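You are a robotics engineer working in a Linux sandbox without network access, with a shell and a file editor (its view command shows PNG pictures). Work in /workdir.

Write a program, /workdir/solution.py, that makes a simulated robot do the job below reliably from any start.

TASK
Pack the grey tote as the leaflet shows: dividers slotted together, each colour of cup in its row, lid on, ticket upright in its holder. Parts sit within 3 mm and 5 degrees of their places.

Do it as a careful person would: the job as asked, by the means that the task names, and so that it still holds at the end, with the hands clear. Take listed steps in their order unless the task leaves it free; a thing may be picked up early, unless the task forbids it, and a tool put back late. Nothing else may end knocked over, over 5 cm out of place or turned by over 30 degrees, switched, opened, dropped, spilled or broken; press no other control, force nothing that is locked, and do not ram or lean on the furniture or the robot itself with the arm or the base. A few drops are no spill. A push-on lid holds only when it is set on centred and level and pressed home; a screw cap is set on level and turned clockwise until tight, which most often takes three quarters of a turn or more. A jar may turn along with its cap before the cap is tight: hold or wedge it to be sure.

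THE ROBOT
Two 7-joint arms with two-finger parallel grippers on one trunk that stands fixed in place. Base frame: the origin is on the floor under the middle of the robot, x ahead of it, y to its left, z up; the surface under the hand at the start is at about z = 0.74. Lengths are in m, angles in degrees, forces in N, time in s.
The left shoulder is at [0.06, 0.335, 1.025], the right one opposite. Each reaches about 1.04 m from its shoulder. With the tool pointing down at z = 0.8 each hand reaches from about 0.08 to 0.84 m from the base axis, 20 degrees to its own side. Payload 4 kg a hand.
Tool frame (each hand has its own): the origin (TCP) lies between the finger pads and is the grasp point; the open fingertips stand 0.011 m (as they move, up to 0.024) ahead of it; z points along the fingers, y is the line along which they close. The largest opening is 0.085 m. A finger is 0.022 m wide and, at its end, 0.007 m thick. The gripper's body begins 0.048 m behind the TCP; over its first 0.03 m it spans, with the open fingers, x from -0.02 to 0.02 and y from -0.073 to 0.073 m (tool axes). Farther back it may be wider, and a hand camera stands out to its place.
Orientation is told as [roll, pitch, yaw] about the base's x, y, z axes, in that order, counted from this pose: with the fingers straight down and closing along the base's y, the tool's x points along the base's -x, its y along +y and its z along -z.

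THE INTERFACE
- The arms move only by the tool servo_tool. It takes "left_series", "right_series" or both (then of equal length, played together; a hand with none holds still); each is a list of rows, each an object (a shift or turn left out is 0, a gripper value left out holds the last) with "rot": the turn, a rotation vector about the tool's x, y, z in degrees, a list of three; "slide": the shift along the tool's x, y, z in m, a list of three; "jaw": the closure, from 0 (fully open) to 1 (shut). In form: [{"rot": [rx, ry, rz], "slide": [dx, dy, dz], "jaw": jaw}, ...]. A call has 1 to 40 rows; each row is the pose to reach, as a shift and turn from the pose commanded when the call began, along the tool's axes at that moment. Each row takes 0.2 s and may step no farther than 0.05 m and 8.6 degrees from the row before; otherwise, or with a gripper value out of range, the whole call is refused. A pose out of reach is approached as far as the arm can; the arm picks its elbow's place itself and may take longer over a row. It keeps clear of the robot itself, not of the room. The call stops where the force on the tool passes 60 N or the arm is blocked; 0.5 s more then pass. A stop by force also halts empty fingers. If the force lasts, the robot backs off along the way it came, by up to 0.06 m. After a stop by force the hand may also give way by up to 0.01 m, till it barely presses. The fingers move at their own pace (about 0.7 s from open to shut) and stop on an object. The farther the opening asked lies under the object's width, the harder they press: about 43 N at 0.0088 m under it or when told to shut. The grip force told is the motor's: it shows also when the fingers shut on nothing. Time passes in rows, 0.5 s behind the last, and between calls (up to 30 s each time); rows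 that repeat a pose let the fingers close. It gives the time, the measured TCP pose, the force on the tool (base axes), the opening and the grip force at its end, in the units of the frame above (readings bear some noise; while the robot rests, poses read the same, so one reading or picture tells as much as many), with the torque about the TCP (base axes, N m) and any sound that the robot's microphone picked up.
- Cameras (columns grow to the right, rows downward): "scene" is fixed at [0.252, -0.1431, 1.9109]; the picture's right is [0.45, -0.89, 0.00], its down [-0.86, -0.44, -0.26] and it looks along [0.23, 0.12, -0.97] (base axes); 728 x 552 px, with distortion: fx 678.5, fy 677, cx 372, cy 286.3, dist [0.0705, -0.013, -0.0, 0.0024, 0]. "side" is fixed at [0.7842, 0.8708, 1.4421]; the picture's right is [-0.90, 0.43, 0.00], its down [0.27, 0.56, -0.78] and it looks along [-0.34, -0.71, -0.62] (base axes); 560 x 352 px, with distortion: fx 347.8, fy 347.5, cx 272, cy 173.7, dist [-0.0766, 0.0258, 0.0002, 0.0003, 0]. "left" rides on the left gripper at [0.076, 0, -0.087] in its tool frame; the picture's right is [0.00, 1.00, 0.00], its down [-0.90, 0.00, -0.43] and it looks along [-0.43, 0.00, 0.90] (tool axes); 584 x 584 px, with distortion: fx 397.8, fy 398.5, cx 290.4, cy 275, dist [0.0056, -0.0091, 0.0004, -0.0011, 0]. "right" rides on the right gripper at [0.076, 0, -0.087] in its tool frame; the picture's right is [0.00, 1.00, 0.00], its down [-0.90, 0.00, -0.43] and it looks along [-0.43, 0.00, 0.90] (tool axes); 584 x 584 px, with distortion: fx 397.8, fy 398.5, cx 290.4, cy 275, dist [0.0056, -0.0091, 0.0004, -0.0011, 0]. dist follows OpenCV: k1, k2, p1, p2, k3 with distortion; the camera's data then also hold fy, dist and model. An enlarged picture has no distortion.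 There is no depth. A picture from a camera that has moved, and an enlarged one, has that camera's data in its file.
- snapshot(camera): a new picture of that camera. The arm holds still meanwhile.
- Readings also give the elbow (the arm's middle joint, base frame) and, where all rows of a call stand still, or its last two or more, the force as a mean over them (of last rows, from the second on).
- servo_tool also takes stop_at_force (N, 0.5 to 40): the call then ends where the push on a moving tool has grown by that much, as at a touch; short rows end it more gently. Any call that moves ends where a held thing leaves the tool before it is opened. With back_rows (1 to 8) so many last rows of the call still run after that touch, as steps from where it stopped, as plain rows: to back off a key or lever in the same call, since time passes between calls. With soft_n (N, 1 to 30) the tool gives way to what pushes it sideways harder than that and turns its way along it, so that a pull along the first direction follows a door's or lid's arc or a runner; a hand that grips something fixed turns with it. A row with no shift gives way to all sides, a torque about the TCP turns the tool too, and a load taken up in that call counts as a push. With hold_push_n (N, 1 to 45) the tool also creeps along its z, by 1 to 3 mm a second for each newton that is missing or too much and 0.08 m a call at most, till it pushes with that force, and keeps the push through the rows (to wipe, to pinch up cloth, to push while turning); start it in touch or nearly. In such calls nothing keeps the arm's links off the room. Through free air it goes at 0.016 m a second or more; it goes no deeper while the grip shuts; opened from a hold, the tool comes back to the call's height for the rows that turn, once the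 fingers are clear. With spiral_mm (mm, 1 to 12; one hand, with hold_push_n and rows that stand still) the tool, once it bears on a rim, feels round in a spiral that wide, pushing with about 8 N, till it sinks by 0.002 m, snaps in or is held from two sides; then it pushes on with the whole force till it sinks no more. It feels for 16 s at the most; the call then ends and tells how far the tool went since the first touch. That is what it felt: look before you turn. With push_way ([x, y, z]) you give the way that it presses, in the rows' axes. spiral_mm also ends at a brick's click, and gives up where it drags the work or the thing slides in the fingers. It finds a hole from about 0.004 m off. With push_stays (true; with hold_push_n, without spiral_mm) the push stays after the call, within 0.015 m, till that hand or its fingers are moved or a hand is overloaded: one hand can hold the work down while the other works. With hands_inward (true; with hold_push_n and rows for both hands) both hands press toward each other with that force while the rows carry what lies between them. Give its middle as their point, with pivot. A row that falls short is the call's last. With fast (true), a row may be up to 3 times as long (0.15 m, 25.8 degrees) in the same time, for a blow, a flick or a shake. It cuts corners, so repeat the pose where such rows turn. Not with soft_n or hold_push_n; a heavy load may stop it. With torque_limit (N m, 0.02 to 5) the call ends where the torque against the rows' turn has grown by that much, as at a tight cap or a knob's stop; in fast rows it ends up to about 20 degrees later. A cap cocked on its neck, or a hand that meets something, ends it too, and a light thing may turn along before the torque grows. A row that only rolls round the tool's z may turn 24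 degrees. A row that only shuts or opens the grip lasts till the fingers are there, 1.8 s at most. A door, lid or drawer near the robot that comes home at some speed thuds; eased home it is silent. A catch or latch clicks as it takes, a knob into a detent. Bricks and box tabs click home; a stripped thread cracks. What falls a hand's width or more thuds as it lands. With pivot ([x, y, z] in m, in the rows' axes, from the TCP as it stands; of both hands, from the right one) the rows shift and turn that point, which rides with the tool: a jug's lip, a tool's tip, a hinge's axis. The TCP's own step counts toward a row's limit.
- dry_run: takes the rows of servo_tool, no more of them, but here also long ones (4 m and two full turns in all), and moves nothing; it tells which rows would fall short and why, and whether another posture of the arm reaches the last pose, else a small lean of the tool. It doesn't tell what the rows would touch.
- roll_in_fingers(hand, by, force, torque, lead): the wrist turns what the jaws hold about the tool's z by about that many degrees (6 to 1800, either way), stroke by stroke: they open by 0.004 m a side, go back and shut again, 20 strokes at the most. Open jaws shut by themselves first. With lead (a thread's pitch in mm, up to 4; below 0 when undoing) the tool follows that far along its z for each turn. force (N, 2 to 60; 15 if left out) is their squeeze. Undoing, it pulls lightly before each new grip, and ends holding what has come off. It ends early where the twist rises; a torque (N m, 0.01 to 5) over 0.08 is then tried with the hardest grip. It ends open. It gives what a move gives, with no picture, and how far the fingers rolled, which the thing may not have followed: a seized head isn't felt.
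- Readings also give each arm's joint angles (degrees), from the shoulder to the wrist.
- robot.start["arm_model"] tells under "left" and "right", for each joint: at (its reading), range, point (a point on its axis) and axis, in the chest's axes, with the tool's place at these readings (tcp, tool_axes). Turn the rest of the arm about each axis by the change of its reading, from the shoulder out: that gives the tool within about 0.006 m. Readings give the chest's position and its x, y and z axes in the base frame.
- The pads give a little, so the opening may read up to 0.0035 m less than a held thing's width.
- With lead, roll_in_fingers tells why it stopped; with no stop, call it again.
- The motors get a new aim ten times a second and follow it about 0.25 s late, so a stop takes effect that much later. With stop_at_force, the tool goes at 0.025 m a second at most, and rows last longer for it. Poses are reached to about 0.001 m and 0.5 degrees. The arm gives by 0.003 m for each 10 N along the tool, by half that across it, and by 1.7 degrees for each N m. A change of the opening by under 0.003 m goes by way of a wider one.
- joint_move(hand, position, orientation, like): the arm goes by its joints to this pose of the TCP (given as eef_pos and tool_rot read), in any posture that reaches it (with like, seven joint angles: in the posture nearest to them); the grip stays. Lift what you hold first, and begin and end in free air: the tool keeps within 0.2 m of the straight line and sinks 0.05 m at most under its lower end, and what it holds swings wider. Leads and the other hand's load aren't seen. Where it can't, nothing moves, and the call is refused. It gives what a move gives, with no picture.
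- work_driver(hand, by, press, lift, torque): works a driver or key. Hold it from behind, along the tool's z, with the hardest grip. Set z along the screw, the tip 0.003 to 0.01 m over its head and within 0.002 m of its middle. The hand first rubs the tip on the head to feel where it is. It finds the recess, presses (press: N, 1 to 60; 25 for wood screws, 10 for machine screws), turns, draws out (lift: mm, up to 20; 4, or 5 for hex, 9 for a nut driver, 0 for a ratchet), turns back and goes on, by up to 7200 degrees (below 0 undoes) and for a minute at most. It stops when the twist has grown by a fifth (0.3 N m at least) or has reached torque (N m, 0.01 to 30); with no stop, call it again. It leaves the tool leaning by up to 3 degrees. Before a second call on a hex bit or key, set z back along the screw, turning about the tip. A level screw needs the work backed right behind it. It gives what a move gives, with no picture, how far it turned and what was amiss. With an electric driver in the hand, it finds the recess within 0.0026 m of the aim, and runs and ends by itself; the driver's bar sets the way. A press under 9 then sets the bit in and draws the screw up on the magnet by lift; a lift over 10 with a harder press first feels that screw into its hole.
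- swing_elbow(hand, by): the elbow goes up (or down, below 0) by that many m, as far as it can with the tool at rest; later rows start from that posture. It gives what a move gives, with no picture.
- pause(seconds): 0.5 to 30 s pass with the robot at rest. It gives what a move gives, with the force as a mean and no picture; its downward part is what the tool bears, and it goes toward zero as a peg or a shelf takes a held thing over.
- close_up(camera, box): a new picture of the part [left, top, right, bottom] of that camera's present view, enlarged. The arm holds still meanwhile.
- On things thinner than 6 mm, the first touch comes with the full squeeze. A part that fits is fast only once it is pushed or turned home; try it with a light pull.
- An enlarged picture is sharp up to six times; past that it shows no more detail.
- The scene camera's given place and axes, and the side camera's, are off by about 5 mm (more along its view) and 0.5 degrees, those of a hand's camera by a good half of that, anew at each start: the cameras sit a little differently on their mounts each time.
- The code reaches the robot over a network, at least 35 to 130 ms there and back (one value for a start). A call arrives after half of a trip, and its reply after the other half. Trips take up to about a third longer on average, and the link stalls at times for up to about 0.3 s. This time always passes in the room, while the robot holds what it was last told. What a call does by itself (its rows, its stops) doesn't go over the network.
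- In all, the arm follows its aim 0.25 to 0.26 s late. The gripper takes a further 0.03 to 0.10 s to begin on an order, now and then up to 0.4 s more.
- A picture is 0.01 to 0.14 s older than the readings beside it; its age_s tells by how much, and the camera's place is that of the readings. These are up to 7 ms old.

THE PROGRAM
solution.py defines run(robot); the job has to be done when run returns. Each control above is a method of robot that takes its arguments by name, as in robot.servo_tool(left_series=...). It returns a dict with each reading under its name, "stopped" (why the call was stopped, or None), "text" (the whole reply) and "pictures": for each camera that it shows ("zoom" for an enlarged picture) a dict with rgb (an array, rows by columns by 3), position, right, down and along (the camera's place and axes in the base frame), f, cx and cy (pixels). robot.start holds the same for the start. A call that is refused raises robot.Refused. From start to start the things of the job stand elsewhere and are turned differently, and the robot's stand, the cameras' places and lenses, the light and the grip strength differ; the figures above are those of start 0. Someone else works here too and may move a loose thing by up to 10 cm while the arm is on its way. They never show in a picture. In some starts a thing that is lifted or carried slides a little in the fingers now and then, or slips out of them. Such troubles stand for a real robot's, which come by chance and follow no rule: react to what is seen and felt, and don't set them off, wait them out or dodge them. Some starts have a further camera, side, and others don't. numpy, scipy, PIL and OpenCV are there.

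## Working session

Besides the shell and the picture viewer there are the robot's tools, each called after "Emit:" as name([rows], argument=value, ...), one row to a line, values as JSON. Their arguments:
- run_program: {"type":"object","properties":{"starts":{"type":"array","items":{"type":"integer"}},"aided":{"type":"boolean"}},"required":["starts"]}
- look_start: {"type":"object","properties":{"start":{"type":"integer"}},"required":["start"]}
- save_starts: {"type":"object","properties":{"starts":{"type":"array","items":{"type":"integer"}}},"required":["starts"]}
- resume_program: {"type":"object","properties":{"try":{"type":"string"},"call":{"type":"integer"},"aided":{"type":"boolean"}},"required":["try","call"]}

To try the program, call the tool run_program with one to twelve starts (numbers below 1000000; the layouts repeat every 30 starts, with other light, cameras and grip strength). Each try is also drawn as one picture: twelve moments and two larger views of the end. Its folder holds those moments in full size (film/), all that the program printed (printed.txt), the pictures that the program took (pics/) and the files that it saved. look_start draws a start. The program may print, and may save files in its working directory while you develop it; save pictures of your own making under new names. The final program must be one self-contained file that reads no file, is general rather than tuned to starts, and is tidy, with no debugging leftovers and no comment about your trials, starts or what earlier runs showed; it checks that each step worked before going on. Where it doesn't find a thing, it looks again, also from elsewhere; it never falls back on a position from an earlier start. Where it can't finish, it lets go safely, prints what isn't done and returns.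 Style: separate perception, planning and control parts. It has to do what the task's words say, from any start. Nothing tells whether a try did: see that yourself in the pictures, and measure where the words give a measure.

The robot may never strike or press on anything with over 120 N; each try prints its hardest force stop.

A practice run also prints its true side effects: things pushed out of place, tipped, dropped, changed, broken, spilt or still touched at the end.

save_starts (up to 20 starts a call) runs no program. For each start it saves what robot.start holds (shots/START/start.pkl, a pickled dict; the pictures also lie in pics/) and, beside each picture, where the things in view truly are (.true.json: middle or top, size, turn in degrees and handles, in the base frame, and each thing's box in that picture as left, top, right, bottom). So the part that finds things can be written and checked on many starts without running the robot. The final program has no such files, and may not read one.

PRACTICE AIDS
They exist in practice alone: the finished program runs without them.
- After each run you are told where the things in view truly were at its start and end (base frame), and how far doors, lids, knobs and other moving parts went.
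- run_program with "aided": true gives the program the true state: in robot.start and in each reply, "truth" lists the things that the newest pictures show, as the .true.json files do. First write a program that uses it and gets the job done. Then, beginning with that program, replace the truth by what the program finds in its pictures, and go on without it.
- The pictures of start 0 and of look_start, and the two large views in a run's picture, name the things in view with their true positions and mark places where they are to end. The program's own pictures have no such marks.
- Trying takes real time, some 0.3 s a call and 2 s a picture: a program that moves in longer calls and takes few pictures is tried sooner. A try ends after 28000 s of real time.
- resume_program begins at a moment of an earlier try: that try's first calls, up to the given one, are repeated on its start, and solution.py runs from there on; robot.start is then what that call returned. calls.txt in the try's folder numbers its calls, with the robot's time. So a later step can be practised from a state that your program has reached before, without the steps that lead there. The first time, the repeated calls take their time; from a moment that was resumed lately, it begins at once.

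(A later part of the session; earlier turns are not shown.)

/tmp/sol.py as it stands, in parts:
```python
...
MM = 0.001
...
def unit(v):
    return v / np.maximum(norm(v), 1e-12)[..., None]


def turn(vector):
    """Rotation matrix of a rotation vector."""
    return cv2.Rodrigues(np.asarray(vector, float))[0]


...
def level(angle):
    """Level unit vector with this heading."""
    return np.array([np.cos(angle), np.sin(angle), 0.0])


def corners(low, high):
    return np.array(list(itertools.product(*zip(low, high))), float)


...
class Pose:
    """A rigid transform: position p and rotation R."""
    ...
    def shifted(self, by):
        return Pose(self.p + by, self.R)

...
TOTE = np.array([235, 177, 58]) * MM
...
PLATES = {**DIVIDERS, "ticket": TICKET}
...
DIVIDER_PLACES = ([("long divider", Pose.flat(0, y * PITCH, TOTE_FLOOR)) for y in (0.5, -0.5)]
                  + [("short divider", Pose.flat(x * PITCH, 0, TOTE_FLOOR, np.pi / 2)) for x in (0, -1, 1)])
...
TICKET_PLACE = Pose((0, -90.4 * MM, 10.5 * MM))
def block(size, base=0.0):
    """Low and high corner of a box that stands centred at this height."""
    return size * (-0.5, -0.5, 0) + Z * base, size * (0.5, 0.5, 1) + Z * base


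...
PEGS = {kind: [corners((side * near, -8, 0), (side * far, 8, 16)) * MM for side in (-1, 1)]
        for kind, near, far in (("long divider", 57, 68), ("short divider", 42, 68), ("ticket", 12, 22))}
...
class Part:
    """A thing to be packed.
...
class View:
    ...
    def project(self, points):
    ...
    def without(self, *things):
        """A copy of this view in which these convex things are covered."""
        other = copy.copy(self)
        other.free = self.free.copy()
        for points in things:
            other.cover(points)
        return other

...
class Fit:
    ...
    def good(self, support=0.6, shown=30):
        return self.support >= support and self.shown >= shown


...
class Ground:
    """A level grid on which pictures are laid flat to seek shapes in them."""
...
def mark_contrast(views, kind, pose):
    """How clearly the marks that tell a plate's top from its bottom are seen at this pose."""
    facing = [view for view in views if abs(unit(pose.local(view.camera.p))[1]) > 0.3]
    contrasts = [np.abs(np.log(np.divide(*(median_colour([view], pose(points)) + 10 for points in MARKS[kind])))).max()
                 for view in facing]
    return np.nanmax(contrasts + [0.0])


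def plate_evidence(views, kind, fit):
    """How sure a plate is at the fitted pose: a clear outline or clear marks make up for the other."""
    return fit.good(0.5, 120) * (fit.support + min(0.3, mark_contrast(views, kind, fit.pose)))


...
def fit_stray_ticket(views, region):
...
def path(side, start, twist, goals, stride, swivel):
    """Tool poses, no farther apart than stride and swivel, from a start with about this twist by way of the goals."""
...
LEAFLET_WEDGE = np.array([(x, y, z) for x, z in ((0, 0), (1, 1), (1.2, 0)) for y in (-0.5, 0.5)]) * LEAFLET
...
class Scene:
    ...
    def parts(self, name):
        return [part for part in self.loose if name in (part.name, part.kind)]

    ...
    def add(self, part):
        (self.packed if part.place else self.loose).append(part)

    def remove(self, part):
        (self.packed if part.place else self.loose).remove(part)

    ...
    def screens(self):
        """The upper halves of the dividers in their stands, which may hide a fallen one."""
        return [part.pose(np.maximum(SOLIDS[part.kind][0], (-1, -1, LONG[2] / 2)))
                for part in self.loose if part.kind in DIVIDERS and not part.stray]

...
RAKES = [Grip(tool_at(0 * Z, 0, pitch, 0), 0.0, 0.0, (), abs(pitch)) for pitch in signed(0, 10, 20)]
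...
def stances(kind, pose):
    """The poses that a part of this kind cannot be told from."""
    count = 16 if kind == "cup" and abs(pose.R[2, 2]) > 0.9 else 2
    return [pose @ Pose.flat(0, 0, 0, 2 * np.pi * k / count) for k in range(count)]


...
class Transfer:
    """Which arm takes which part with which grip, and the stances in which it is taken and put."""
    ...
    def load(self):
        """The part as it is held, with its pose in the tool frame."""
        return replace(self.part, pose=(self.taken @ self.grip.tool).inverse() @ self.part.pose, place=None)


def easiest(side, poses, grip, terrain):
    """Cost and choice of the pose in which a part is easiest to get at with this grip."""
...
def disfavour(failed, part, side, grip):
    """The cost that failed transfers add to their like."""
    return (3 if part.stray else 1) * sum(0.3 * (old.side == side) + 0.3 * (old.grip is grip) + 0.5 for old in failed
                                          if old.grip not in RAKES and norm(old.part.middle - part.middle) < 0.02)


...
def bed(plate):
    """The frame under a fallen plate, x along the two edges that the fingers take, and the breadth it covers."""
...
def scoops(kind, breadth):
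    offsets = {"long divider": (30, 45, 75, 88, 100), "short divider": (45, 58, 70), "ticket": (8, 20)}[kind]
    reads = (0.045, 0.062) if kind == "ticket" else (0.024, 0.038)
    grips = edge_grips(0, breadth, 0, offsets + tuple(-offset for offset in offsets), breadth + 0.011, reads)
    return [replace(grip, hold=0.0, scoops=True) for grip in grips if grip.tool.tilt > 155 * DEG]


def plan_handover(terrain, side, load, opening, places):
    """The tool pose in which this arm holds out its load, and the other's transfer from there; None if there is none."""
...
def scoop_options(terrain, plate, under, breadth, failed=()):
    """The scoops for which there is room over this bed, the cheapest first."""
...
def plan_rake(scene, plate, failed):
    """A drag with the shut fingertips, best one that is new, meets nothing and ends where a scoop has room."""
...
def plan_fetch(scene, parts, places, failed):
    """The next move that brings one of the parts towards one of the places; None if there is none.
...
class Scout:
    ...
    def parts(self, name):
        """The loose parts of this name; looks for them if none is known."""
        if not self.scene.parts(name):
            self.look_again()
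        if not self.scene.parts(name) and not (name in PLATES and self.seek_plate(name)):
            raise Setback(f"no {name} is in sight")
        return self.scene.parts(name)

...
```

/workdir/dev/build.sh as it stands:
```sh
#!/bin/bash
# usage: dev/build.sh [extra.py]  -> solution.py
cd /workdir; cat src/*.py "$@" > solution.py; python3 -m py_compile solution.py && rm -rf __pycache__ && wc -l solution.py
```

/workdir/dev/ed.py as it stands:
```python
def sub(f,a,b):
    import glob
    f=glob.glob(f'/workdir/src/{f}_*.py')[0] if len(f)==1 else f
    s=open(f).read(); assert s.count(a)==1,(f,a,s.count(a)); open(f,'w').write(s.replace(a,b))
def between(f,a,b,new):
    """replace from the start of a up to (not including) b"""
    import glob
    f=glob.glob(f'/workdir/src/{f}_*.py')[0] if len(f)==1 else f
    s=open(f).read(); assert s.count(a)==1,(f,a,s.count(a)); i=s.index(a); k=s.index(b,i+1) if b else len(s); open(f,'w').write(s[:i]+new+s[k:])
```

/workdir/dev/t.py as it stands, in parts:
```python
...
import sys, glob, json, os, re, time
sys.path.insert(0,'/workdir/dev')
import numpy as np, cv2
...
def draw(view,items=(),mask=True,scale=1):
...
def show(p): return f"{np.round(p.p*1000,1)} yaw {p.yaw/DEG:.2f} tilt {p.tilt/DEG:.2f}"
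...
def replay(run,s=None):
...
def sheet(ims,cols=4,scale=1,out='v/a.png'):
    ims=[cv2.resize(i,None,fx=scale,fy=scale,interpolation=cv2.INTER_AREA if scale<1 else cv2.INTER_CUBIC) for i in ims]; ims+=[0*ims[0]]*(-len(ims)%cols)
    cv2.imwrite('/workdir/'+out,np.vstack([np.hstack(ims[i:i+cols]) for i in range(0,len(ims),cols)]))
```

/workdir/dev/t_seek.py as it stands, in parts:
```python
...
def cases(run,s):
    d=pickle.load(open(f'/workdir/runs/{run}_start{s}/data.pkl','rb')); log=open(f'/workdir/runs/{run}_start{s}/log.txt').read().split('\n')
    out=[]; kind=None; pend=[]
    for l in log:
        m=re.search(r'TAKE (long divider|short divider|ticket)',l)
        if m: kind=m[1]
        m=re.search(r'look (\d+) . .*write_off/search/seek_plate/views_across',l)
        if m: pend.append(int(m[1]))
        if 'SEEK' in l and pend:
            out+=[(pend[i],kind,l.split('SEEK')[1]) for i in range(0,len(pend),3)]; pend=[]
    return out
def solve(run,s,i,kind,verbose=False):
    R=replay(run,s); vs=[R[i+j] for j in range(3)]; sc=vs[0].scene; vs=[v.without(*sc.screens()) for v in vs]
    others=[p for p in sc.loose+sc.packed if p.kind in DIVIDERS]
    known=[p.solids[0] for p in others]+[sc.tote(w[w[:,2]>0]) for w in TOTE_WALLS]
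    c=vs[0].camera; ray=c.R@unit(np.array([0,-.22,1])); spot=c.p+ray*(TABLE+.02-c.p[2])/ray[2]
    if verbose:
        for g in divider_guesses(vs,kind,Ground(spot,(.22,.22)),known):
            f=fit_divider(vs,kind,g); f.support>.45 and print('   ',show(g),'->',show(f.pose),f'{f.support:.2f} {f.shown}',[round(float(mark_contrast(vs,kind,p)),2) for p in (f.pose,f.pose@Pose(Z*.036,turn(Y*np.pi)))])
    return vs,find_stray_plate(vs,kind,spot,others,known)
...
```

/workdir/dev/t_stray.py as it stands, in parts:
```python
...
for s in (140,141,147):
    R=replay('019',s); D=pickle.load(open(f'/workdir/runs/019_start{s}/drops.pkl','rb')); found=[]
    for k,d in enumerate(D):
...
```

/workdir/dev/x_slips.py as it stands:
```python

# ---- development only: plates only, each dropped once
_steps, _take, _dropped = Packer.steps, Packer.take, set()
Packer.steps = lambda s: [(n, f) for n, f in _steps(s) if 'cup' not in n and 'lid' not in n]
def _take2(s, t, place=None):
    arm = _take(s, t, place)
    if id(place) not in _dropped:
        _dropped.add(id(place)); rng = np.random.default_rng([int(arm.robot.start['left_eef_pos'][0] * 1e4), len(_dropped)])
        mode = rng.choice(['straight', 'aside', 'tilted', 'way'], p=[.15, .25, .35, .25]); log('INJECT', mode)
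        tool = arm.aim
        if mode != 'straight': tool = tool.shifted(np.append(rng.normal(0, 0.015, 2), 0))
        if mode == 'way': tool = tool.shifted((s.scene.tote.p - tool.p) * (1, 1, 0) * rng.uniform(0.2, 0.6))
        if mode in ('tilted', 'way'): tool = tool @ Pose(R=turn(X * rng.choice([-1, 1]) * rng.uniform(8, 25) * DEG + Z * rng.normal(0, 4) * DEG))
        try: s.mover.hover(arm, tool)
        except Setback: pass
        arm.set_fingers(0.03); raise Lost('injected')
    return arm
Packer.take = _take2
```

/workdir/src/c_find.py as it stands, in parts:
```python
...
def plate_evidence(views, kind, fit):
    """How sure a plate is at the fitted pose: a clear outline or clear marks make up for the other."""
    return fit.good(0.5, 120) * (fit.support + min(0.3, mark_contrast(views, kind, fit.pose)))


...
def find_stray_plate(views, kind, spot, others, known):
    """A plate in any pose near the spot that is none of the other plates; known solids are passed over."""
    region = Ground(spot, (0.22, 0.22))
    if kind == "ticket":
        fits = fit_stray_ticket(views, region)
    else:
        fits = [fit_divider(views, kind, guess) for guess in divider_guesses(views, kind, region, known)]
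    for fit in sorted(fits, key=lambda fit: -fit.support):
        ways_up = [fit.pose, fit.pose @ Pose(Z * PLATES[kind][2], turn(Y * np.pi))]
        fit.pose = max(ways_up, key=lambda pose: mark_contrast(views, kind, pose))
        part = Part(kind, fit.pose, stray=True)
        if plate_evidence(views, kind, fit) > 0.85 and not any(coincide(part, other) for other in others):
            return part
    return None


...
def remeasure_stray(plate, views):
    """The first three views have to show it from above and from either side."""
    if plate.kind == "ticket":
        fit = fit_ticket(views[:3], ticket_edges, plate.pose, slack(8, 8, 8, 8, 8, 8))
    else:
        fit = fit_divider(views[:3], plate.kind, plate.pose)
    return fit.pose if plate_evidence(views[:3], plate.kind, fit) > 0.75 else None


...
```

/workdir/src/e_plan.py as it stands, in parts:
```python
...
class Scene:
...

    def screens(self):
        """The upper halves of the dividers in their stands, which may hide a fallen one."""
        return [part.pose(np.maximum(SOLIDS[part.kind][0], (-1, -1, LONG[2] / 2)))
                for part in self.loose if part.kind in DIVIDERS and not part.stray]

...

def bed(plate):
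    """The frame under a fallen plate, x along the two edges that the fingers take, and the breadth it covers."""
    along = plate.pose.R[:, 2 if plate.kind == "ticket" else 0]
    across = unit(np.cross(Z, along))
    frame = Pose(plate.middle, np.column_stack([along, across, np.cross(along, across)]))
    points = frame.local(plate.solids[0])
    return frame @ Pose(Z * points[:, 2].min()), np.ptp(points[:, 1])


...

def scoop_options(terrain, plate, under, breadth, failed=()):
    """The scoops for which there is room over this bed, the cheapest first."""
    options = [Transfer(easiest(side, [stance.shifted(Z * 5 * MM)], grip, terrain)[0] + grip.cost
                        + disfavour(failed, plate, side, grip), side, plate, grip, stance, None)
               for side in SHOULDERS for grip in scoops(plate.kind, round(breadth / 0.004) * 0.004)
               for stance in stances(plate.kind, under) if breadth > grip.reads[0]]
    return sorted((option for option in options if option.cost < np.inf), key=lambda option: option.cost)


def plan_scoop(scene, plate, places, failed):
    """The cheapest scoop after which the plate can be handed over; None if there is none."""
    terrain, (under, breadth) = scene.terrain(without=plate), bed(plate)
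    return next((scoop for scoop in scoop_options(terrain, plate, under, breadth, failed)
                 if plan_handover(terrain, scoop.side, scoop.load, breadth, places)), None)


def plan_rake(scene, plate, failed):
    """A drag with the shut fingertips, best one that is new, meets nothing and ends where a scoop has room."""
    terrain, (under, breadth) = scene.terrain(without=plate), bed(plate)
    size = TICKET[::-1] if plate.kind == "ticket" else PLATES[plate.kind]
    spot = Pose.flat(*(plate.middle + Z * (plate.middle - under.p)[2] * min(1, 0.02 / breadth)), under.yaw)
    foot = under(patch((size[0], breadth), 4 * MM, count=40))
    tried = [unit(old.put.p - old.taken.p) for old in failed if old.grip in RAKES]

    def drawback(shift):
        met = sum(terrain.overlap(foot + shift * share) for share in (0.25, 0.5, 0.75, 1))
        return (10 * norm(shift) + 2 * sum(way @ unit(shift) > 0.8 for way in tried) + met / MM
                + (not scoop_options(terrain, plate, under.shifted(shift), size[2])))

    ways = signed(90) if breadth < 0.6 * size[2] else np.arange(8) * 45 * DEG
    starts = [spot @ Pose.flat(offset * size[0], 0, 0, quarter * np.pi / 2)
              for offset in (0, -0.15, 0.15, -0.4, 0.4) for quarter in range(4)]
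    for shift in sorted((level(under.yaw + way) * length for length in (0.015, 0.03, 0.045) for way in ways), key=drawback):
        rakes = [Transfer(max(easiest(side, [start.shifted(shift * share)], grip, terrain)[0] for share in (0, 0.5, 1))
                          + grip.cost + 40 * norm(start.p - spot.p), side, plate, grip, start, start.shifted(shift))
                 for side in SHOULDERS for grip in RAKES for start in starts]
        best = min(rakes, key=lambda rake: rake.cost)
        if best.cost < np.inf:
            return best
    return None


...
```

```bash
cd /workdir; cat > /tmp/a.py <<'E'
import sys; sys.path.insert(0,'/workdir/dev')
from t import *
cases=[]
for s in (140,141,147):
    R=replay('019',s); d=pickle.load(open(f'/workdir/runs/019_start{s}/drops.pkl','rb'))[0]; cases.append(([R[d['first']+j] for j in range(3)],np.array(d['centre'])))
R=replay('023',125)
for i in (93,96): cases.append(([R[i+j] for j in range(3)],np.array([.51,.2,.76])))
ims=[]
for vs,c in cases:
    fits=sorted(fit_stray_ticket(vs,Ground(c,(.22,.22))),key=lambda f:-f.support)[:3]
    for f in fits: print(show(f.pose),f'{f.support:.2f} {f.shown}',[round(float(mark_contrast(vs,'ticket',p)),2) for p in (f.pose,f.pose@Pose(Z*.07,turn(Y*np.pi)))])
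    print()
    for v in vs:
        k=v.project(fits[0].pose(Z*.035)[None])[0]*2; ims.append(cv2.getRectSubPix(draw(v,[(fits[0].pose,ticket_edges)],True,2),(330,300),(float(int(k[0]))+.5,float(int(k[1]))+.5)))
sheet(ims,3,0.9)
E
python3 /tmp/a.py
```

```text
[429.4 294.3 748.9] yaw 89.67 tilt 0.21 0.45 270 [1.38, 0.1]
[429.4 294.3 748.9] yaw 89.68 tilt 0.21 0.45 270 [1.38, 0.1]
[429.4 294.3 748.9] yaw 89.72 tilt 0.21 0.45 270 [1.38, 0.09]

[436.6 132.8 741.6] yaw 60.48 tilt 90.86 0.54 270 [0.16, 1.26]
[436.6 132.8 741.4] yaw 60.46 tilt 90.67 0.54 270 [0.16, 1.26]
[436.5 132.8 741.5] yaw 60.50 tilt 90.65 0.53 270 [0.16, 1.26]

[562.2 328.9 761.8] yaw 102.64 tilt 76.46 0.57 270 [1.4, 0.35]
[562.2 328.9 761.8] yaw 102.63 tilt 76.48 0.56 270 [1.4, 0.36]
[562.2 328.9 761.8] yaw 102.64 tilt 76.50 0.56 270 [1.4, 0.35]

[460.8 214.9 754.6] yaw 61.59 tilt 94.48 0.48 259 [0.14, 1.18]
[460.8 214.8 754.8] yaw 61.60 tilt 94.60 0.47 259 [0.13, 1.19]
[460.7 214.8 754.3] yaw 61.76 tilt 94.37 0.47 259 [0.13, 1.18]

[459.8 215.7 754.3] yaw 62.14 tilt 91.87 0.69 270 [0.13, 1.23]
[459.8 215.7 754.5] yaw 61.88 tilt 92.25 0.69 270 [0.14, 1.23]
[459.6 215.6 753.3] yaw 63.04 tilt 90.24 0.69 270 [0.15, 1.25]
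```

View /workdir/v/a.png

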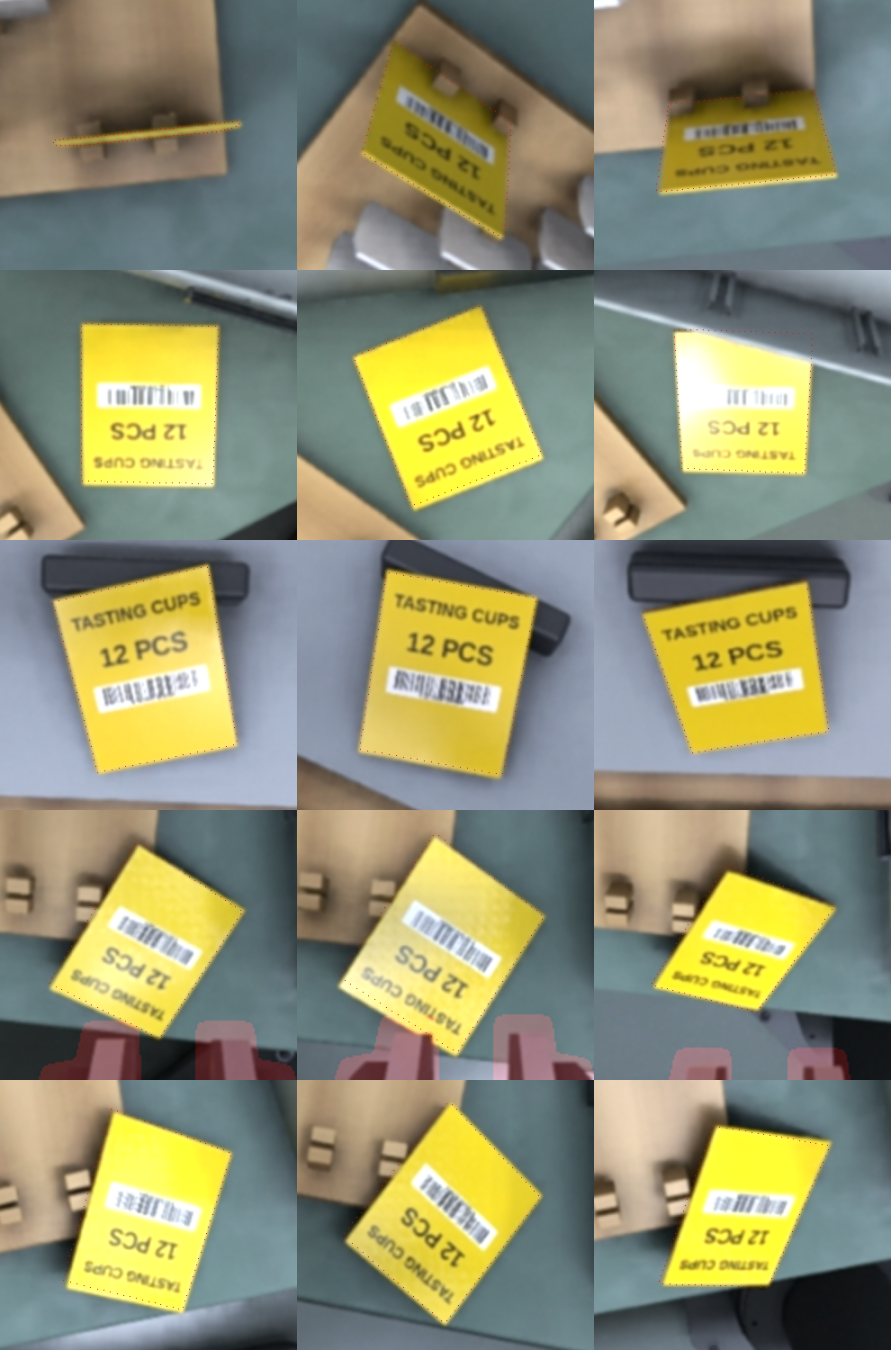

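```bash
cd /workdir; cat > /tmp/e.py <<'E'
import sys; sys.path.insert(0,'/workdir/dev')
from ed import *
sub('c','fit.good(0.5, 120) * (fit.support + min(0.3, mark_contrast(views, kind, fit.pose)))','fit.good(0.35, 120) * (fit.support + 0.5 * min(1, mark_contrast(views, kind, fit.pose)))')
sub('c','plate_evidence(views, kind, fit) > 0.85','plate_evidence(views, kind, fit) > 0.82')
sub('c','plate_evidence(views[:3], plate.kind, fit) > 0.75','plate_evidence(views[:3], plate.kind, fit) > 0.7')
E
python3 /tmp/e.py; cat > dev/t_fetch.py <<'E'
import sys; sys.path.insert(0,'/workdir/dev')
from t_seek import *
def desc(t):
    if not t: return None
    what='rake' if t.grip in RAKES else 'scoop' if t.grip.scoops else 'top'
    return f"{what} {t.part.name} stray={t.part.stray} {t.side} cost {t.cost:.1f} grip {t.grip.tool.p*1000} "+(f"{(t.put.p-t.taken.p)*1000}" if what=='rake' else '')
for run,s,i,kind in (('023',122,22,'long divider'),('023',123,22,'long divider'),('023',147,22,'long divider'),('022',147,22,'long divider'),('022',122,22,'long divider'),('023',140,46,'short divider'),('023',125,96,'ticket'),('022',141,22,'long divider')):
    f=f'/tmp/c_{run}_{s}_{i}.pkl'
    if not os.path.exists(f):
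        vs,p=solve(run,s,i,kind); pickle.dump((p.pose.p,p.pose.R),open(f,'wb'))
    p=Part(kind,Pose(*pickle.load(open(f,'rb'))),stray=True); R=replay(run,s); sc=R[i].scene
    sc.pegs=[q.pose(x) for q in R[20].scene.loose if q.kind in PLATES for x in PEGS[q.kind]]; sc.add(p)
    place={'long divider':DIVIDER_PLACES[0][1],'short divider':DIVIDER_PLACES[2][1],'ticket':TICKET_PLACE}[kind]
    print(run,s,show(p.pose))
    for k in range(3):
        t0=time.time(); t=plan_fetch(sc,sc.parts(kind),stances(kind,sc.tote@place),[]); print('   ',desc(t),f'{time.time()-t0:.0f}s')
        if not t or t.part.stray: break
        sc.remove(t.part)
E
python3 dev/t_fetch.py
```

```text
023 122 [532.5 372.8 761.2] yaw 89.59 tilt 77.00
    top long divider stray=False left cost 2.5 grip [ 0.   0.  47.5]  1s
    scoop long divider stray=True left cost 3.1 grip [-100.      0.     23.08]  1s
023 123 [615.4 314.3 747.4] yaw 86.30 tilt 0.11
    rake long divider stray=True left cost 1.1 grip [ 0.    0.   24.39] [44.91 -2.9   0.  ] 2s
023 147 [514.7 348.1 749.6] yaw 88.70 tilt 64.78
    top long divider stray=False left cost 1.7 grip [ 0.   0.  36.5]  0s
    rake long divider stray=True left cost 0.4 grip [ 0.    0.   24.39] [-21.69 -20.73   0.  ] 3s
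022 147 [512.3 348.3 764.8] yaw -91.40 tilt 100.06
    top long divider stray=False left cost 1.7 grip [ 0.   0.  36.5]  0s
    scoop long divider stray=True left cost 1.1 grip [30.    0.   23.08]  1s
022 122 [568.4 365.9 764.1] yaw 89.17 tilt 92.55
    top long divider stray=False left cost 2.5 grip [ 0.   0.  47.5]  1s
    scoop long divider stray=True left cost 1.1 grip [30.    0.   23.08]  0s
023 140 [485.3 412.1 755.9] yaw 88.34 tilt 7.68
    top short divider stray=True left cost 2.0 grip [ 0.   0.  36.5]  0s
023 125 [522.  183.7 751.8] yaw -118.12 tilt 87.75
    rake ticket stray=True left cost 0.6 grip [ 0.    0.   24.39] [-13.73 -26.68   0.  ] 2sTraceback (most recent call last):
  File "/workdir/dev/t_fetch.py", line 10, in <module>
    vs,p=solve(run,s,i,kind); pickle.dump((p.pose.p,p.pose.R),open(f,'wb'))
                                           ^^^^^^
AttributeError: 'NoneType' object has no attribute 'pose'
```

```bash
cd /workdir; python3 dev/t_seek.py 022:141:22 | cut -c1-150 | sort -k15 | tail -12; cat > /tmp/a.py <<'E'
import sys; sys.path.insert(0,'/workdir/dev')
from t import *
R=replay('022',141); vs=[R[22+j] for j in range(3)]; sc=vs[0].scene; vs=[v.without(*sc.screens()) for v in vs]
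sheet([draw(v)[:400] for v in vs],3)
E
python3 /tmp/a.py
```

```text
    [454.6 195.4 780.7] yaw 77.50 tilt 15.51 -> [459.2 219.4 783.2] yaw 78.66 tilt 13.25 0.57 211 [0.15, 0.45]
022 141 22  long divider [457.9 212.4 783.5] yaw -101.3 tilt 167.0 => None 20s
    [464.  236.9 752. ] yaw 80.00 tilt 0.00 -> [459.1 212.  747.4] yaw 78.64 tilt 1.80 0.69 230 [0.02, 0.23]
    [458.9 215.7 748. ] yaw 80.00 tilt 4.00 -> [459.  211.8 747.4] yaw 78.65 tilt 1.80 0.70 231 [0.02, 0.24]
    [445.7 146.9 748. ] yaw 77.50 tilt 0.00 -> [450.3 168.3 747.5] yaw 78.64 tilt 1.84 0.56 252 [0.03, 0.02]
    [446.9 148.  748. ] yaw 80.00 tilt 0.00 -> [451.2 172.7 747.4] yaw 78.64 tilt 1.84 0.57 249 [0.03, 0.02]
    [463.1 219.  752. ] yaw 77.50 tilt 4.00 -> [462.5 213.1 752.8] yaw 78.30 tilt 2.47 0.54 232 [0.02, 0.27]
    [444.9 147.2 744. ] yaw 77.50 tilt 4.00 -> [450.7 169.6 745.1] yaw 78.72 tilt 2.62 0.48 252 [0.03, 0.03]
    [455.6 188.2 748. ] yaw 77.50 tilt 4.00 -> [460.  213.  744.8] yaw 78.58 tilt 3.44 0.57 229 [0.04, 0.2]
    [460.8 216.7 744. ] yaw 77.50 tilt 4.00 -> [458.9 210.2 742.9] yaw 78.48 tilt 4.18 0.55 229 [0.02, 0.37]
```

View /workdir/v/a.png

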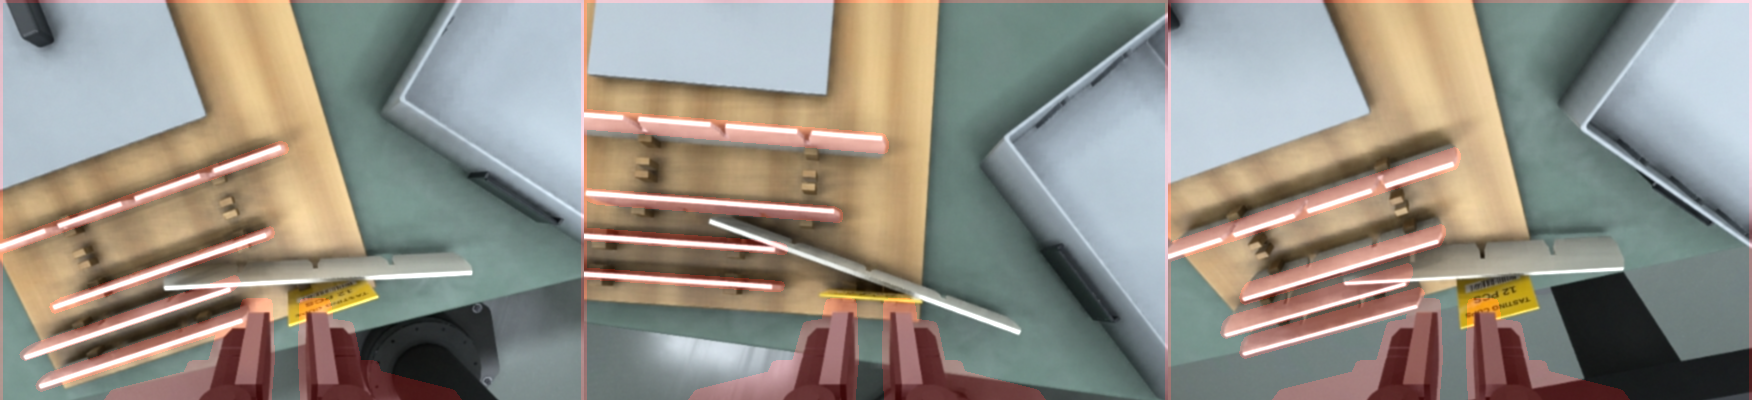

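```bash
cd /workdir; cat > /tmp/e.py <<'E'
import sys; sys.path.insert(0,'/workdir/dev')
from ed import *
sub('c','plate_evidence(views, kind, fit) > 0.82','plate_evidence(views, kind, fit) > 0.79')
between('e','def bed(plate):','    frame = Pose(plate.middle','''def bed(plate, share=0.0):
    """The frame under a fallen plate, x along the two edges that the fingers take, and the breadth it covers.

    From one of these edges to the other it follows this share of the plate's slope.
    """
    along, slope = plate.pose.R.T[[2, 0] if plate.kind == "ticket" else [0, 2]]
    across = unit(np.cross(Z, along))
    across = unit(across * (1 - share) + slope * np.sign(slope @ across) * share)
''')
between('e','def scoop_options(','def plan_rake(','''def scoop_options(terrain, plate, under, breadth, failed=()):
    """The scoops for which there is room over this bed."""
    options = [Transfer(easiest(side, [stance.shifted(Z * 5 * MM)], grip, terrain)[0] + grip.cost + 2 * under.tilt
                        + disfavour(failed, plate, side, grip), side, plate, grip, stance, None)
               for side in SHOULDERS for grip in scoops(plate.kind, round(breadth / 0.004) * 0.004)
               for stance in stances(plate.kind, under) if breadth > grip.reads[0]]
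    return [option for option in options if option.cost < np.inf]


def plan_scoop(scene, plate, places, failed):
    """The cheapest scoop after which the plate can be handed over; None if there is none."""
    terrain = scene.terrain(without=plate)
    options = [option for share in (0, 0.5, 1) for option in scoop_options(terrain, plate, *bed(plate, share), failed)]
    return next((scoop for scoop in sorted(options, key=lambda option: option.cost)
                 if plan_handover(terrain, scoop.side, scoop.load, scoop.grip.free - 0.011, places)), None)


''')
sub('e','''    def screens(self):''','''    def inland(self, point):
        """How far a point lies within the span of the things that stand, and so from the table's edge."""
        things = np.concatenate(self.pegs + [self.tote(corners(*block(TOTE))), self.leaflet(LEAFLET_WEDGE)])
        return cv2.pointPolygonTest(cv2.convexHull(things[:, :2].astype(np.float32)), tuple(point[:2]), True)

    def screens(self):''')
sub('e','''    for shift in sorted((level(under.yaw + way) * length for length in (0.015, 0.03, 0.045) for way in ways), key=drawback):
''','''    shifts = [level(under.yaw + way) * length for length in (0.015, 0.03, 0.045) for way in ways]
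    least = min(scene.inland(plate.middle), 0.02) - 2 * MM
    for shift in sorted((shift for shift in shifts if scene.inland(plate.middle + shift) > least), key=drawback):
''')
E
python3 /tmp/e.py; python3 dev/t_fetch.py
```

```text
023 122 [532.5 372.8 761.2] yaw 89.59 tilt 77.00
    top long divider stray=False left cost 2.5 grip [ 0.   0.  47.5]  1s
    scoop long divider stray=True left cost 3.2 grip [-100.      0.     23.08]  1s
023 123 [615.4 314.3 747.4] yaw 86.30 tilt 0.11
    rake long divider stray=True left cost 1.1 grip [ 0.    0.   24.39] [44.91 -2.9   0.  ] 3s
023 147 [514.7 348.1 749.6] yaw 88.70 tilt 64.78
    top long divider stray=False left cost 1.7 grip [ 0.   0.  36.5]  0s
    scoop long divider stray=True left cost 2.6 grip [-35.16   0.    25.45]  1s
022 147 [512.3 348.3 764.8] yaw -91.40 tilt 100.06
    top long divider stray=False left cost 1.7 grip [ 0.   0.  36.5]  0s
    scoop long divider stray=True left cost 1.2 grip [30.    0.   23.08]  1s
022 122 [568.4 365.9 764.1] yaw 89.17 tilt 92.55
    top long divider stray=False left cost 2.5 grip [ 0.   0.  47.5]  1s
    scoop long divider stray=True left cost 1.1 grip [30.    0.   23.08]  1s
023 140 [485.3 412.1 755.9] yaw 88.34 tilt 7.68
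    top short divider stray=True left cost 2.0 grip [ 0.   0.  36.5]  0s
023 125 [522.  183.7 751.8] yaw -118.12 tilt 87.75
    scoop ticket stray=True left cost 1.6 grip [ 8.    0.   18.79]  1s
022 141 [457.9 212.1 783.4] yaw -101.35 tilt 178.20
    top long divider stray=False left cost 0.8 grip [ 0.   0.  36.5]  0s
    rake long divider stray=True left cost 2.5 grip [-4.24  0.   24.02] [14.71 -2.95  0.  ] 1s
```

```bash
cd /workdir; dev/build.sh dev/x_debug.py dev/x_slips.py
```

```text
2534 solution.py
```

Emit:
run_program(starts=[122,123,147,140,126,125])

```text
start 122: the program ran to its end; ended at 577 s after 274 calls; force stops 0; side effects: none; picture: runs/024_start122/film.png
truly, at the start (base frame, m): grey tote middle [0.605, 0.057, 0.769], turned -102.0 degrees; long divider middle [0.52, 0.371, 0.766], turned -90.0 degrees; long divider middle [0.547, 0.371, 0.766], turned -90.0 degrees; short divider middle [0.44, 0.408, 0.766], turned -90.0 degrees; short divider middle [0.467, 0.408, 0.766], turned -90.0 degrees; short divider middle [0.494, 0.371, 0.766], turned -90.0 degrees; white tasting cup middle [0.705, -0.411, 0.771], turned -27.0 degrees; white tasting cup middle [0.534, -0.125, 0.761], turned 4.0 degrees; white tasting cup middle [0.446, 0.001, 0.763], turned -168.0 degrees; white tasting cup middle [0.541, -0.492, 0.763], turned -169.0 degrees; green tasting cup middle [0.636, -0.144, 0.763], turned 29.0 degrees; green tasting cup middle [0.625, -0.269, 0.771], turned 31.0 degrees; green tasting cup middle [0.559, -0.382, 0.771], turned 142.0 degrees; green tasting cup middle [0.459, -0.196, 0.771], turned -149.0 degrees; blue tasting cup middle [0.48, -0.421, 0.771], turned 2.0 degrees; blue tasting cup middle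 [0.707, -0.126, 0.763], turned 4.0 degrees
truly, at the end (base frame, m): grey tote middle [0.606, 0.054, 0.769], turned -102.0 degrees; long divider middle [0.638, 0.047, 0.762], turned 78.0 degrees; long divider middle [0.572, 0.318, 0.749], turned -100.0 degrees; short divider middle [0.438, 0.409, 0.766], turned -90.0 degrees; short divider middle [0.465, 0.409, 0.766], turned -90.0 degrees; short divider middle [0.491, 0.371, 0.766], turned -90.0 degrees; white tasting cup middle [0.705, -0.411, 0.771], turned -27.0 degrees; white tasting cup middle [0.534, -0.125, 0.761], turned 4.0 degrees; white tasting cup middle [0.446, 0.001, 0.763], turned -168.0 degrees; white tasting cup middle [0.541, -0.492, 0.763], turned -169.0 degrees; green tasting cup middle [0.636, -0.144, 0.763], turned 29.0 degrees; green tasting cup middle [0.625, -0.269, 0.771], turned 31.0 degrees; green tasting cup middle [0.559, -0.382, 0.771], turned 142.0 degrees; green tasting cup middle [0.459, -0.196, 0.771], turned -149.0 degrees; blue tasting cup middle [0.48, -0.421, 0.771], turned 2.0 degrees; blue tasting cup middle [0.707, -0.126, 0.763], turned 4.0 degrees
a long divider: injected
a long divider: the fingers missed the long divider
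a long divider: the long divider is no longer where it was
a long divider: the fingers met something on their way to the long divider
a long divider: the fingers met something on their way to the long divider
a long divider: no arm can bring a long divider to its place
a long divider: the fingers missed the long divider
a long divider: the long divider is no longer where it was
a long divider: the fingers missed the long divider
Not done: a long divider, a short divider, a short divider, a short divider, the ticket

start 123: the program ran to its end; ended at 1112 s after 453 calls; force stops 0; side effects: none; picture: runs/024_start123/film.png
truly, at the start (base frame, m): grey tote middle [0.566, -0.041, 0.769], turned -17.0 degrees; long divider middle [0.602, 0.313, 0.766], turned -94.0 degrees; long divider middle [0.629, 0.312, 0.766], turned -94.0 degrees; short divider middle [0.525, 0.356, 0.766], turned -94.0 degrees; short divider middle [0.552, 0.354, 0.766], turned -94.0 degrees; short divider middle [0.576, 0.315, 0.766], turned -94.0 degrees; white tasting cup middle [0.421, -0.266, 0.763], turned -87.0 degrees; white tasting cup middle [0.495, -0.42, 0.771], turned 161.0 degrees; white tasting cup middle [0.514, -0.588, 0.761], turned 11.0 degrees; white tasting cup middle [0.619, -0.573, 0.763], turned -66.0 degrees; green tasting cup middle [0.654, -0.341, 0.771], turned 152.0 degrees; green tasting cup middle [0.733, -0.592, 0.763], turned -172.0 degrees; green tasting cup middle [0.754, -0.482, 0.771], turned 60.0 degrees; green tasting cup middle [0.886, -0.372, 0.763], turned 68.0 degrees; blue tasting cup middle [0.636, -0.442, 0.771], turned 64.0 degrees; blue tasting cup middle [0.511, -0.242, 0.763], turned 103.0 degrees
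truly, at the end (base frame, m): grey tote middle [0.568, -0.043, 0.769], turned -17.0 degrees; long divider middle [0.578, -0.012, 0.762], turned 163.0 degrees; long divider middle [0.671, 0.288, 0.764], turned -91.0 degrees; short divider middle [0.573, 0.325, 0.766], turned -91.0 degrees; short divider middle [0.6, 0.325, 0.766], turned -91.0 degrees; short divider middle [0.625, 0.288, 0.766], turned -91.0 degrees; white tasting cup middle [0.421, -0.266, 0.763], turned -87.0 degrees; white tasting cup middle [0.495, -0.42, 0.771], turned 161.0 degrees; white tasting cup middle [0.514, -0.588, 0.761], turned 11.0 degrees; white tasting cup middle [0.619, -0.573, 0.763], turned -66.0 degrees; green tasting cup middle [0.654, -0.341, 0.771], turned 152.0 degrees; green tasting cup middle [0.733, -0.592, 0.763], turned -172.0 degrees; green tasting cup middle [0.754, -0.482, 0.771], turned 60.0 degrees; green tasting cup middle [0.886, -0.372, 0.763], turned 68.0 degrees; blue tasting cup middle [0.636, -0.442, 0.771], turned 64.0 degrees; blue tasting cup middle [0.511, -0.242, 0.763], turned 103.0 degrees
a long divider: injected
a long divider: the fingers met something on their way to the long divider
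a long divider: the fingers met something on their way to the long divider
a long divider: the fingers met something on their way to the long divider
a long divider: the long divider is no longer where it was
a long divider: no arm can bring a long divider to its place
a long divider: no arm can bring a long divider to its place
a long divider: the fingers met something on their way to the long divider
a long divider: the long divider is no longer where it was
Not done: a long divider, a short divider, a short divider, a short divider, the ticket

start 147: the program ran to its end; ended at 1773 s after 697 calls; force stops 0; side effects: none; picture: runs/024_start147/film.png
truly, at the start (base frame, m): grey tote middle [0.542, 0.039, 0.769], turned -91.0 degrees; long divider middle [0.481, 0.354, 0.766], turned -91.0 degrees; long divider middle [0.508, 0.353, 0.766], turned -91.0 degrees; short divider middle [0.403, 0.393, 0.766], turned -91.0 degrees; short divider middle [0.429, 0.393, 0.766], turned -91.0 degrees; short divider middle [0.455, 0.354, 0.766], turned -91.0 degrees; white tasting cup middle [0.614, -0.459, 0.763], turned -20.0 degrees; white tasting cup middle [0.439, -0.424, 0.771], turned -92.0 degrees; white tasting cup middle [0.388, -0.038, 0.763], turned -44.0 degrees; white tasting cup middle [0.739, -0.444, 0.763], turned -69.0 degrees; green tasting cup middle [0.488, -0.241, 0.771], turned -93.0 degrees; green tasting cup middle [0.605, -0.24, 0.771], turned -96.0 degrees; green tasting cup middle [0.702, -0.199, 0.771], turned -3.0 degrees; green tasting cup middle [0.461, -0.133, 0.763], turned -130.0 degrees; blue tasting cup middle [0.37, -0.467, 0.763], turned -87.0 degrees; blue tasting cup middle [0.847, -0.252, 0.763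], turned -56.0 degrees
truly, at the end (base frame, m): grey tote middle [0.542, 0.034, 0.769], turned -91.0 degrees; long divider middle [0.516, 0.035, 0.762], turned 89.0 degrees; long divider middle [0.575, 0.034, 0.762], turned 89.0 degrees; short divider middle [0.212, 0.029, 0.047], turned 87.0 degrees; short divider middle [0.547, 0.092, 0.762], turned 179.0 degrees; short divider middle [0.545, 0.035, 0.762], turned 179.0 degrees; white tasting cup middle [0.614, -0.459, 0.763], turned -20.0 degrees; white tasting cup middle [0.439, -0.424, 0.771], turned -92.0 degrees; white tasting cup middle [0.388, -0.038, 0.763], turned -44.0 degrees; white tasting cup middle [0.739, -0.444, 0.763], turned -69.0 degrees; green tasting cup middle [0.488, -0.241, 0.771], turned -93.0 degrees; green tasting cup middle [0.605, -0.24, 0.771], turned -96.0 degrees; green tasting cup middle [0.702, -0.199, 0.771], turned -3.0 degrees; green tasting cup middle [0.461, -0.133, 0.763], turned -130.0 degrees; blue tasting cup middle [0.37, -0.467, 0.763], turned -87.0 degrees; blue tasting cup middle [0.847, -0.252, 0.763], turned -56.0 degrees
a long divider: injected
a long divider: injected
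a long divider: the long divider does not go in
a short divider: injected
a short divider: injected
a short divider: the fingers missed the short divider
a short divider: the short divider is no longer where it was
a short divider: the short divider is no longer where it was
a short divider: the short divider is no longer where it was
a short divider: the short divider is no longer where it was
a short divider: no arm can bring a short divider to its place
a short divider: no arm can bring a short divider to its place
a short divider: no arm can bring a short divider to its place
Not done: a short divider, the ticket

start 140: the program ran to its end; ended at 826 s after 426 calls; force stops 0; side effects: none; picture: runs/024_start140/film.png
truly, at the start (base frame, m): grey tote middle [0.527, 0.06, 0.769], turned 172.0 degrees; long divider middle [0.509, 0.413, 0.766], turned -91.0 degrees; long divider middle [0.535, 0.413, 0.766], turned -91.0 degrees; short divider middle [0.43, 0.452, 0.766], turned -91.0 degrees; short divider middle [0.456, 0.451, 0.766], turned -91.0 degrees; short divider middle [0.482, 0.414, 0.766], turned -91.0 degrees; white tasting cup middle [0.382, -0.438, 0.763], turned 15.0 degrees; white tasting cup middle [0.521, -0.208, 0.771], turned 106.0 degrees; white tasting cup middle [0.449, -0.099, 0.763], turned 75.0 degrees; white tasting cup middle [0.502, -0.486, 0.763], turned 117.0 degrees; green tasting cup middle [0.356, -0.211, 0.761], turned 76.0 degrees; green tasting cup middle [0.696, -0.097, 0.763], turned -4.0 degrees; green tasting cup middle [0.893, -0.32, 0.763], turned 179.0 degrees; green tasting cup middle [0.701, 0.031, 0.763], turned 82.0 degrees; blue tasting cup middle [0.686, -0.477, 0.761],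 turned -3.0 degrees; blue tasting cup middle [0.613, -0.293, 0.771], turned -31.0 degrees
truly, at the end (base frame, m): grey tote middle [0.533, 0.056, 0.769], turned 171.0 degrees; long divider middle [0.537, 0.082, 0.762], turned 171.0 degrees; long divider middle [0.529, 0.024, 0.762], turned 171.0 degrees; short divider middle [0.59, 0.045, 0.762], turned 81.0 degrees; short divider middle [0.393, 0.473, 0.741], turned -92.0 degrees; short divider middle [0.533, 0.052, 0.762], turned 81.0 degrees; white tasting cup middle [0.382, -0.438, 0.763], turned 15.0 degrees; white tasting cup middle [0.521, -0.208, 0.771], turned 106.0 degrees; white tasting cup middle [0.449, -0.099, 0.763], turned 75.0 degrees; white tasting cup middle [0.502, -0.486, 0.763], turned 117.0 degrees; green tasting cup middle [0.356, -0.211, 0.761], turned 76.0 degrees; green tasting cup middle [0.696, -0.097, 0.763], turned -4.0 degrees; green tasting cup middle [0.893, -0.32, 0.763], turned 179.0 degrees; green tasting cup middle [0.701, 0.031, 0.763], turned 82.0 degrees; blue tasting cup middle [0.686, -0.477, 0.761], turned -3.0 degrees; blue tasting cup middle [0.613, -0.293, 0.771], turned -31.0 degrees
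a long divider: injected
a long divider: injected
a short divider: injected
a short divider: injected
a short divider: the fingers met something on their way to the short divider
a short divider: the fingers met something on their way to the short divider
a short divider: the fingers met something on their way to the short divider
a short divider: the fingers met something on their way to the short divider
a short divider: the fingers met something on their way to the short divider
a short divider: the fingers met something on their way to the short divider
a short divider: the fingers met something on their way to the short divider
a short divider: the fingers met something on their way to the short divider
Not done: a short divider, the ticket

start 126: the program ran to its end; ended at 1203 s after 553 calls; force stops 0; side effects: none; picture: runs/024_start126/film.png
truly, at the start (base frame, m): grey tote middle [0.687, -0.044, 0.769], turned 79.0 degrees; long divider middle [0.568, 0.267, 0.766], turned -91.0 degrees; long divider middle [0.595, 0.266, 0.766], turned -91.0 degrees; short divider middle [0.489, 0.306, 0.766], turned -91.0 degrees; short divider middle [0.516, 0.305, 0.766], turned -91.0 degrees; short divider middle [0.542, 0.267, 0.766], turned -91.0 degrees; white tasting cup middle [0.688, -0.294, 0.771], turned 31.0 degrees; white tasting cup middle [0.847, -0.589, 0.763], turned 78.0 degrees; white tasting cup middle [0.946, -0.404, 0.763], turned 86.0 degrees; white tasting cup middle [0.554, -0.39, 0.771], turned 160.0 degrees; green tasting cup middle [0.523, -0.113, 0.763], turned -54.0 degrees; green tasting cup middle [0.698, -0.589, 0.763], turned -62.0 degrees; green tasting cup middle [0.566, -0.475, 0.771], turned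 -142.0 degrees; green tasting cup middle [0.87, -0.44, 0.763], turned -99.0 degrees; blue tasting cup middle [0.507, -0.221, 0.763], turned 65.0 degrees; blue tasting cup middle [0.47, -0.494, 0.763], turned -85.0 degrees
truly, at the end (base frame, m): grey tote middle [0.69, -0.041, 0.769], turned 80.0 degrees; long divider middle [0.659, -0.036, 0.762], turned -100.0 degrees; long divider middle [0.716, -0.046, 0.762], turned 80.0 degrees; short divider middle [0.688, -0.041, 0.762], turned -10.0 degrees; short divider middle [0.677, -0.098, 0.762], turned 170.0 degrees; short divider middle [0.697, 0.016, 0.762], turned 170.0 degrees; white tasting cup middle [0.688, -0.294, 0.771], turned 31.0 degrees; white tasting cup middle [0.847, -0.589, 0.763], turned 78.0 degrees; white tasting cup middle [0.946, -0.404, 0.763], turned 86.0 degrees; white tasting cup middle [0.554, -0.39, 0.771], turned 160.0 degrees; green tasting cup middle [0.523, -0.113, 0.763], turned -54.0 degrees; green tasting cup middle [0.698, -0.589, 0.763], turned -62.0 degrees; green tasting cup middle [0.566, -0.475, 0.771], turned -142.0 degrees; green tasting cup middle [0.87, -0.44, 0.763], turned -99.0 degrees; blue tasting cup middle [0.507, -0.221, 0.763], turned 65.0 degrees; blue tasting cup middle [0.47, -0.494, 0.763], turned -85.0 degrees
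a long divider: the long divider slipped in the fingers
a long divider: injected
a long divider: injected
a short divider: injected
a short divider: injected
a short divider: injected
the ticket: injected
the ticket: no arm can bring a ticket to its place
the ticket: no arm can bring a ticket to its place
the ticket: no arm can bring a ticket to its place
the ticket: no arm can bring a ticket to its place
the ticket: no arm can bring a ticket to its place
the ticket: no arm can bring a ticket to its place
the ticket: no arm can bring a ticket to its place
Not done: the ticket

start 125: the program ran to its end; ended at 1116 s after 435 calls; force stops 0; side effects: none; picture: runs/024_start125/film.png
truly, at the start (base frame, m): grey tote middle [0.6, 0.063, 0.769], turned -168.0 degrees; long divider middle [0.584, 0.352, 0.766], turned -90.0 degrees; long divider middle [0.611, 0.352, 0.766], turned -90.0 degrees; short divider middle [0.505, 0.39, 0.766], turned -90.0 degrees; short divider middle [0.531, 0.39, 0.766], turned -90.0 degrees; short divider middle [0.558, 0.352, 0.766], turned -90.0 degrees; white tasting cup middle [0.52, -0.481, 0.763], turned -111.0 degrees; white tasting cup middle [0.656, -0.487, 0.763], turned 173.0 degrees; white tasting cup middle [0.509, -0.215, 0.771], turned 91.0 degrees; white tasting cup middle [0.793, -0.476, 0.763], turned -53.0 degrees; green tasting cup middle [0.455, -0.301, 0.761], turned -92.0 degrees; green tasting cup middle [0.789, -0.327, 0.771], turned -71.0 degrees; green tasting cup middle [0.563, -0.379, 0.771], turned -169.0 degrees; green tasting cup middle [0.785, -0.134, 0.763], turned -23.0 degrees; blue tasting cup middle [0.55, -0.114, 0.763], turned 145.0 degrees; blue tasting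 cup middle [0.788, 0.039, 0.763], turned 74.0 degrees
truly, at the end (base frame, m): grey tote middle [0.6, 0.062, 0.769], turned -167.0 degrees; long divider middle [0.575, 0.342, 0.766], turned -90.0 degrees; long divider middle [0.608, 0.031, 0.762], turned -168.0 degrees; short divider middle [0.496, 0.389, 0.766], turned -90.0 degrees; short divider middle [0.522, 0.389, 0.766], turned -90.0 degrees; short divider middle [0.549, 0.352, 0.766], turned -90.0 degrees; white tasting cup middle [0.52, -0.481, 0.763], turned -111.0 degrees; white tasting cup middle [0.656, -0.487, 0.763], turned 173.0 degrees; white tasting cup middle [0.509, -0.215, 0.771], turned 91.0 degrees; white tasting cup middle [0.793, -0.476, 0.763], turned -53.0 degrees; green tasting cup middle [0.455, -0.301, 0.761], turned -92.0 degrees; green tasting cup middle [0.789, -0.327, 0.771], turned -71.0 degrees; green tasting cup middle [0.563, -0.379, 0.771], turned -169.0 degrees; green tasting cup middle [0.785, -0.134, 0.763], turned -23.0 degrees; blue tasting cup middle [0.55, -0.114, 0.763], turned 145.0 degrees; blue tasting cup middle [0.788, 0.039, 0.763], turned 74.0 degrees
a long divider: injected
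a long divider: the fingers missed the long divider
a long divider: no arm can bring a long divider to its place
a long divider: the long divider is no longer where it was
a long divider: the long divider is no longer where it was
a long divider: the long divider is no longer where it was
a long divider: the long divider is no longer where it was
a long divider: the left arm has no clear way
a long divider: the left arm has no clear way
Not done: a long divider, a short divider, a short divider, a short divider, the ticket
```

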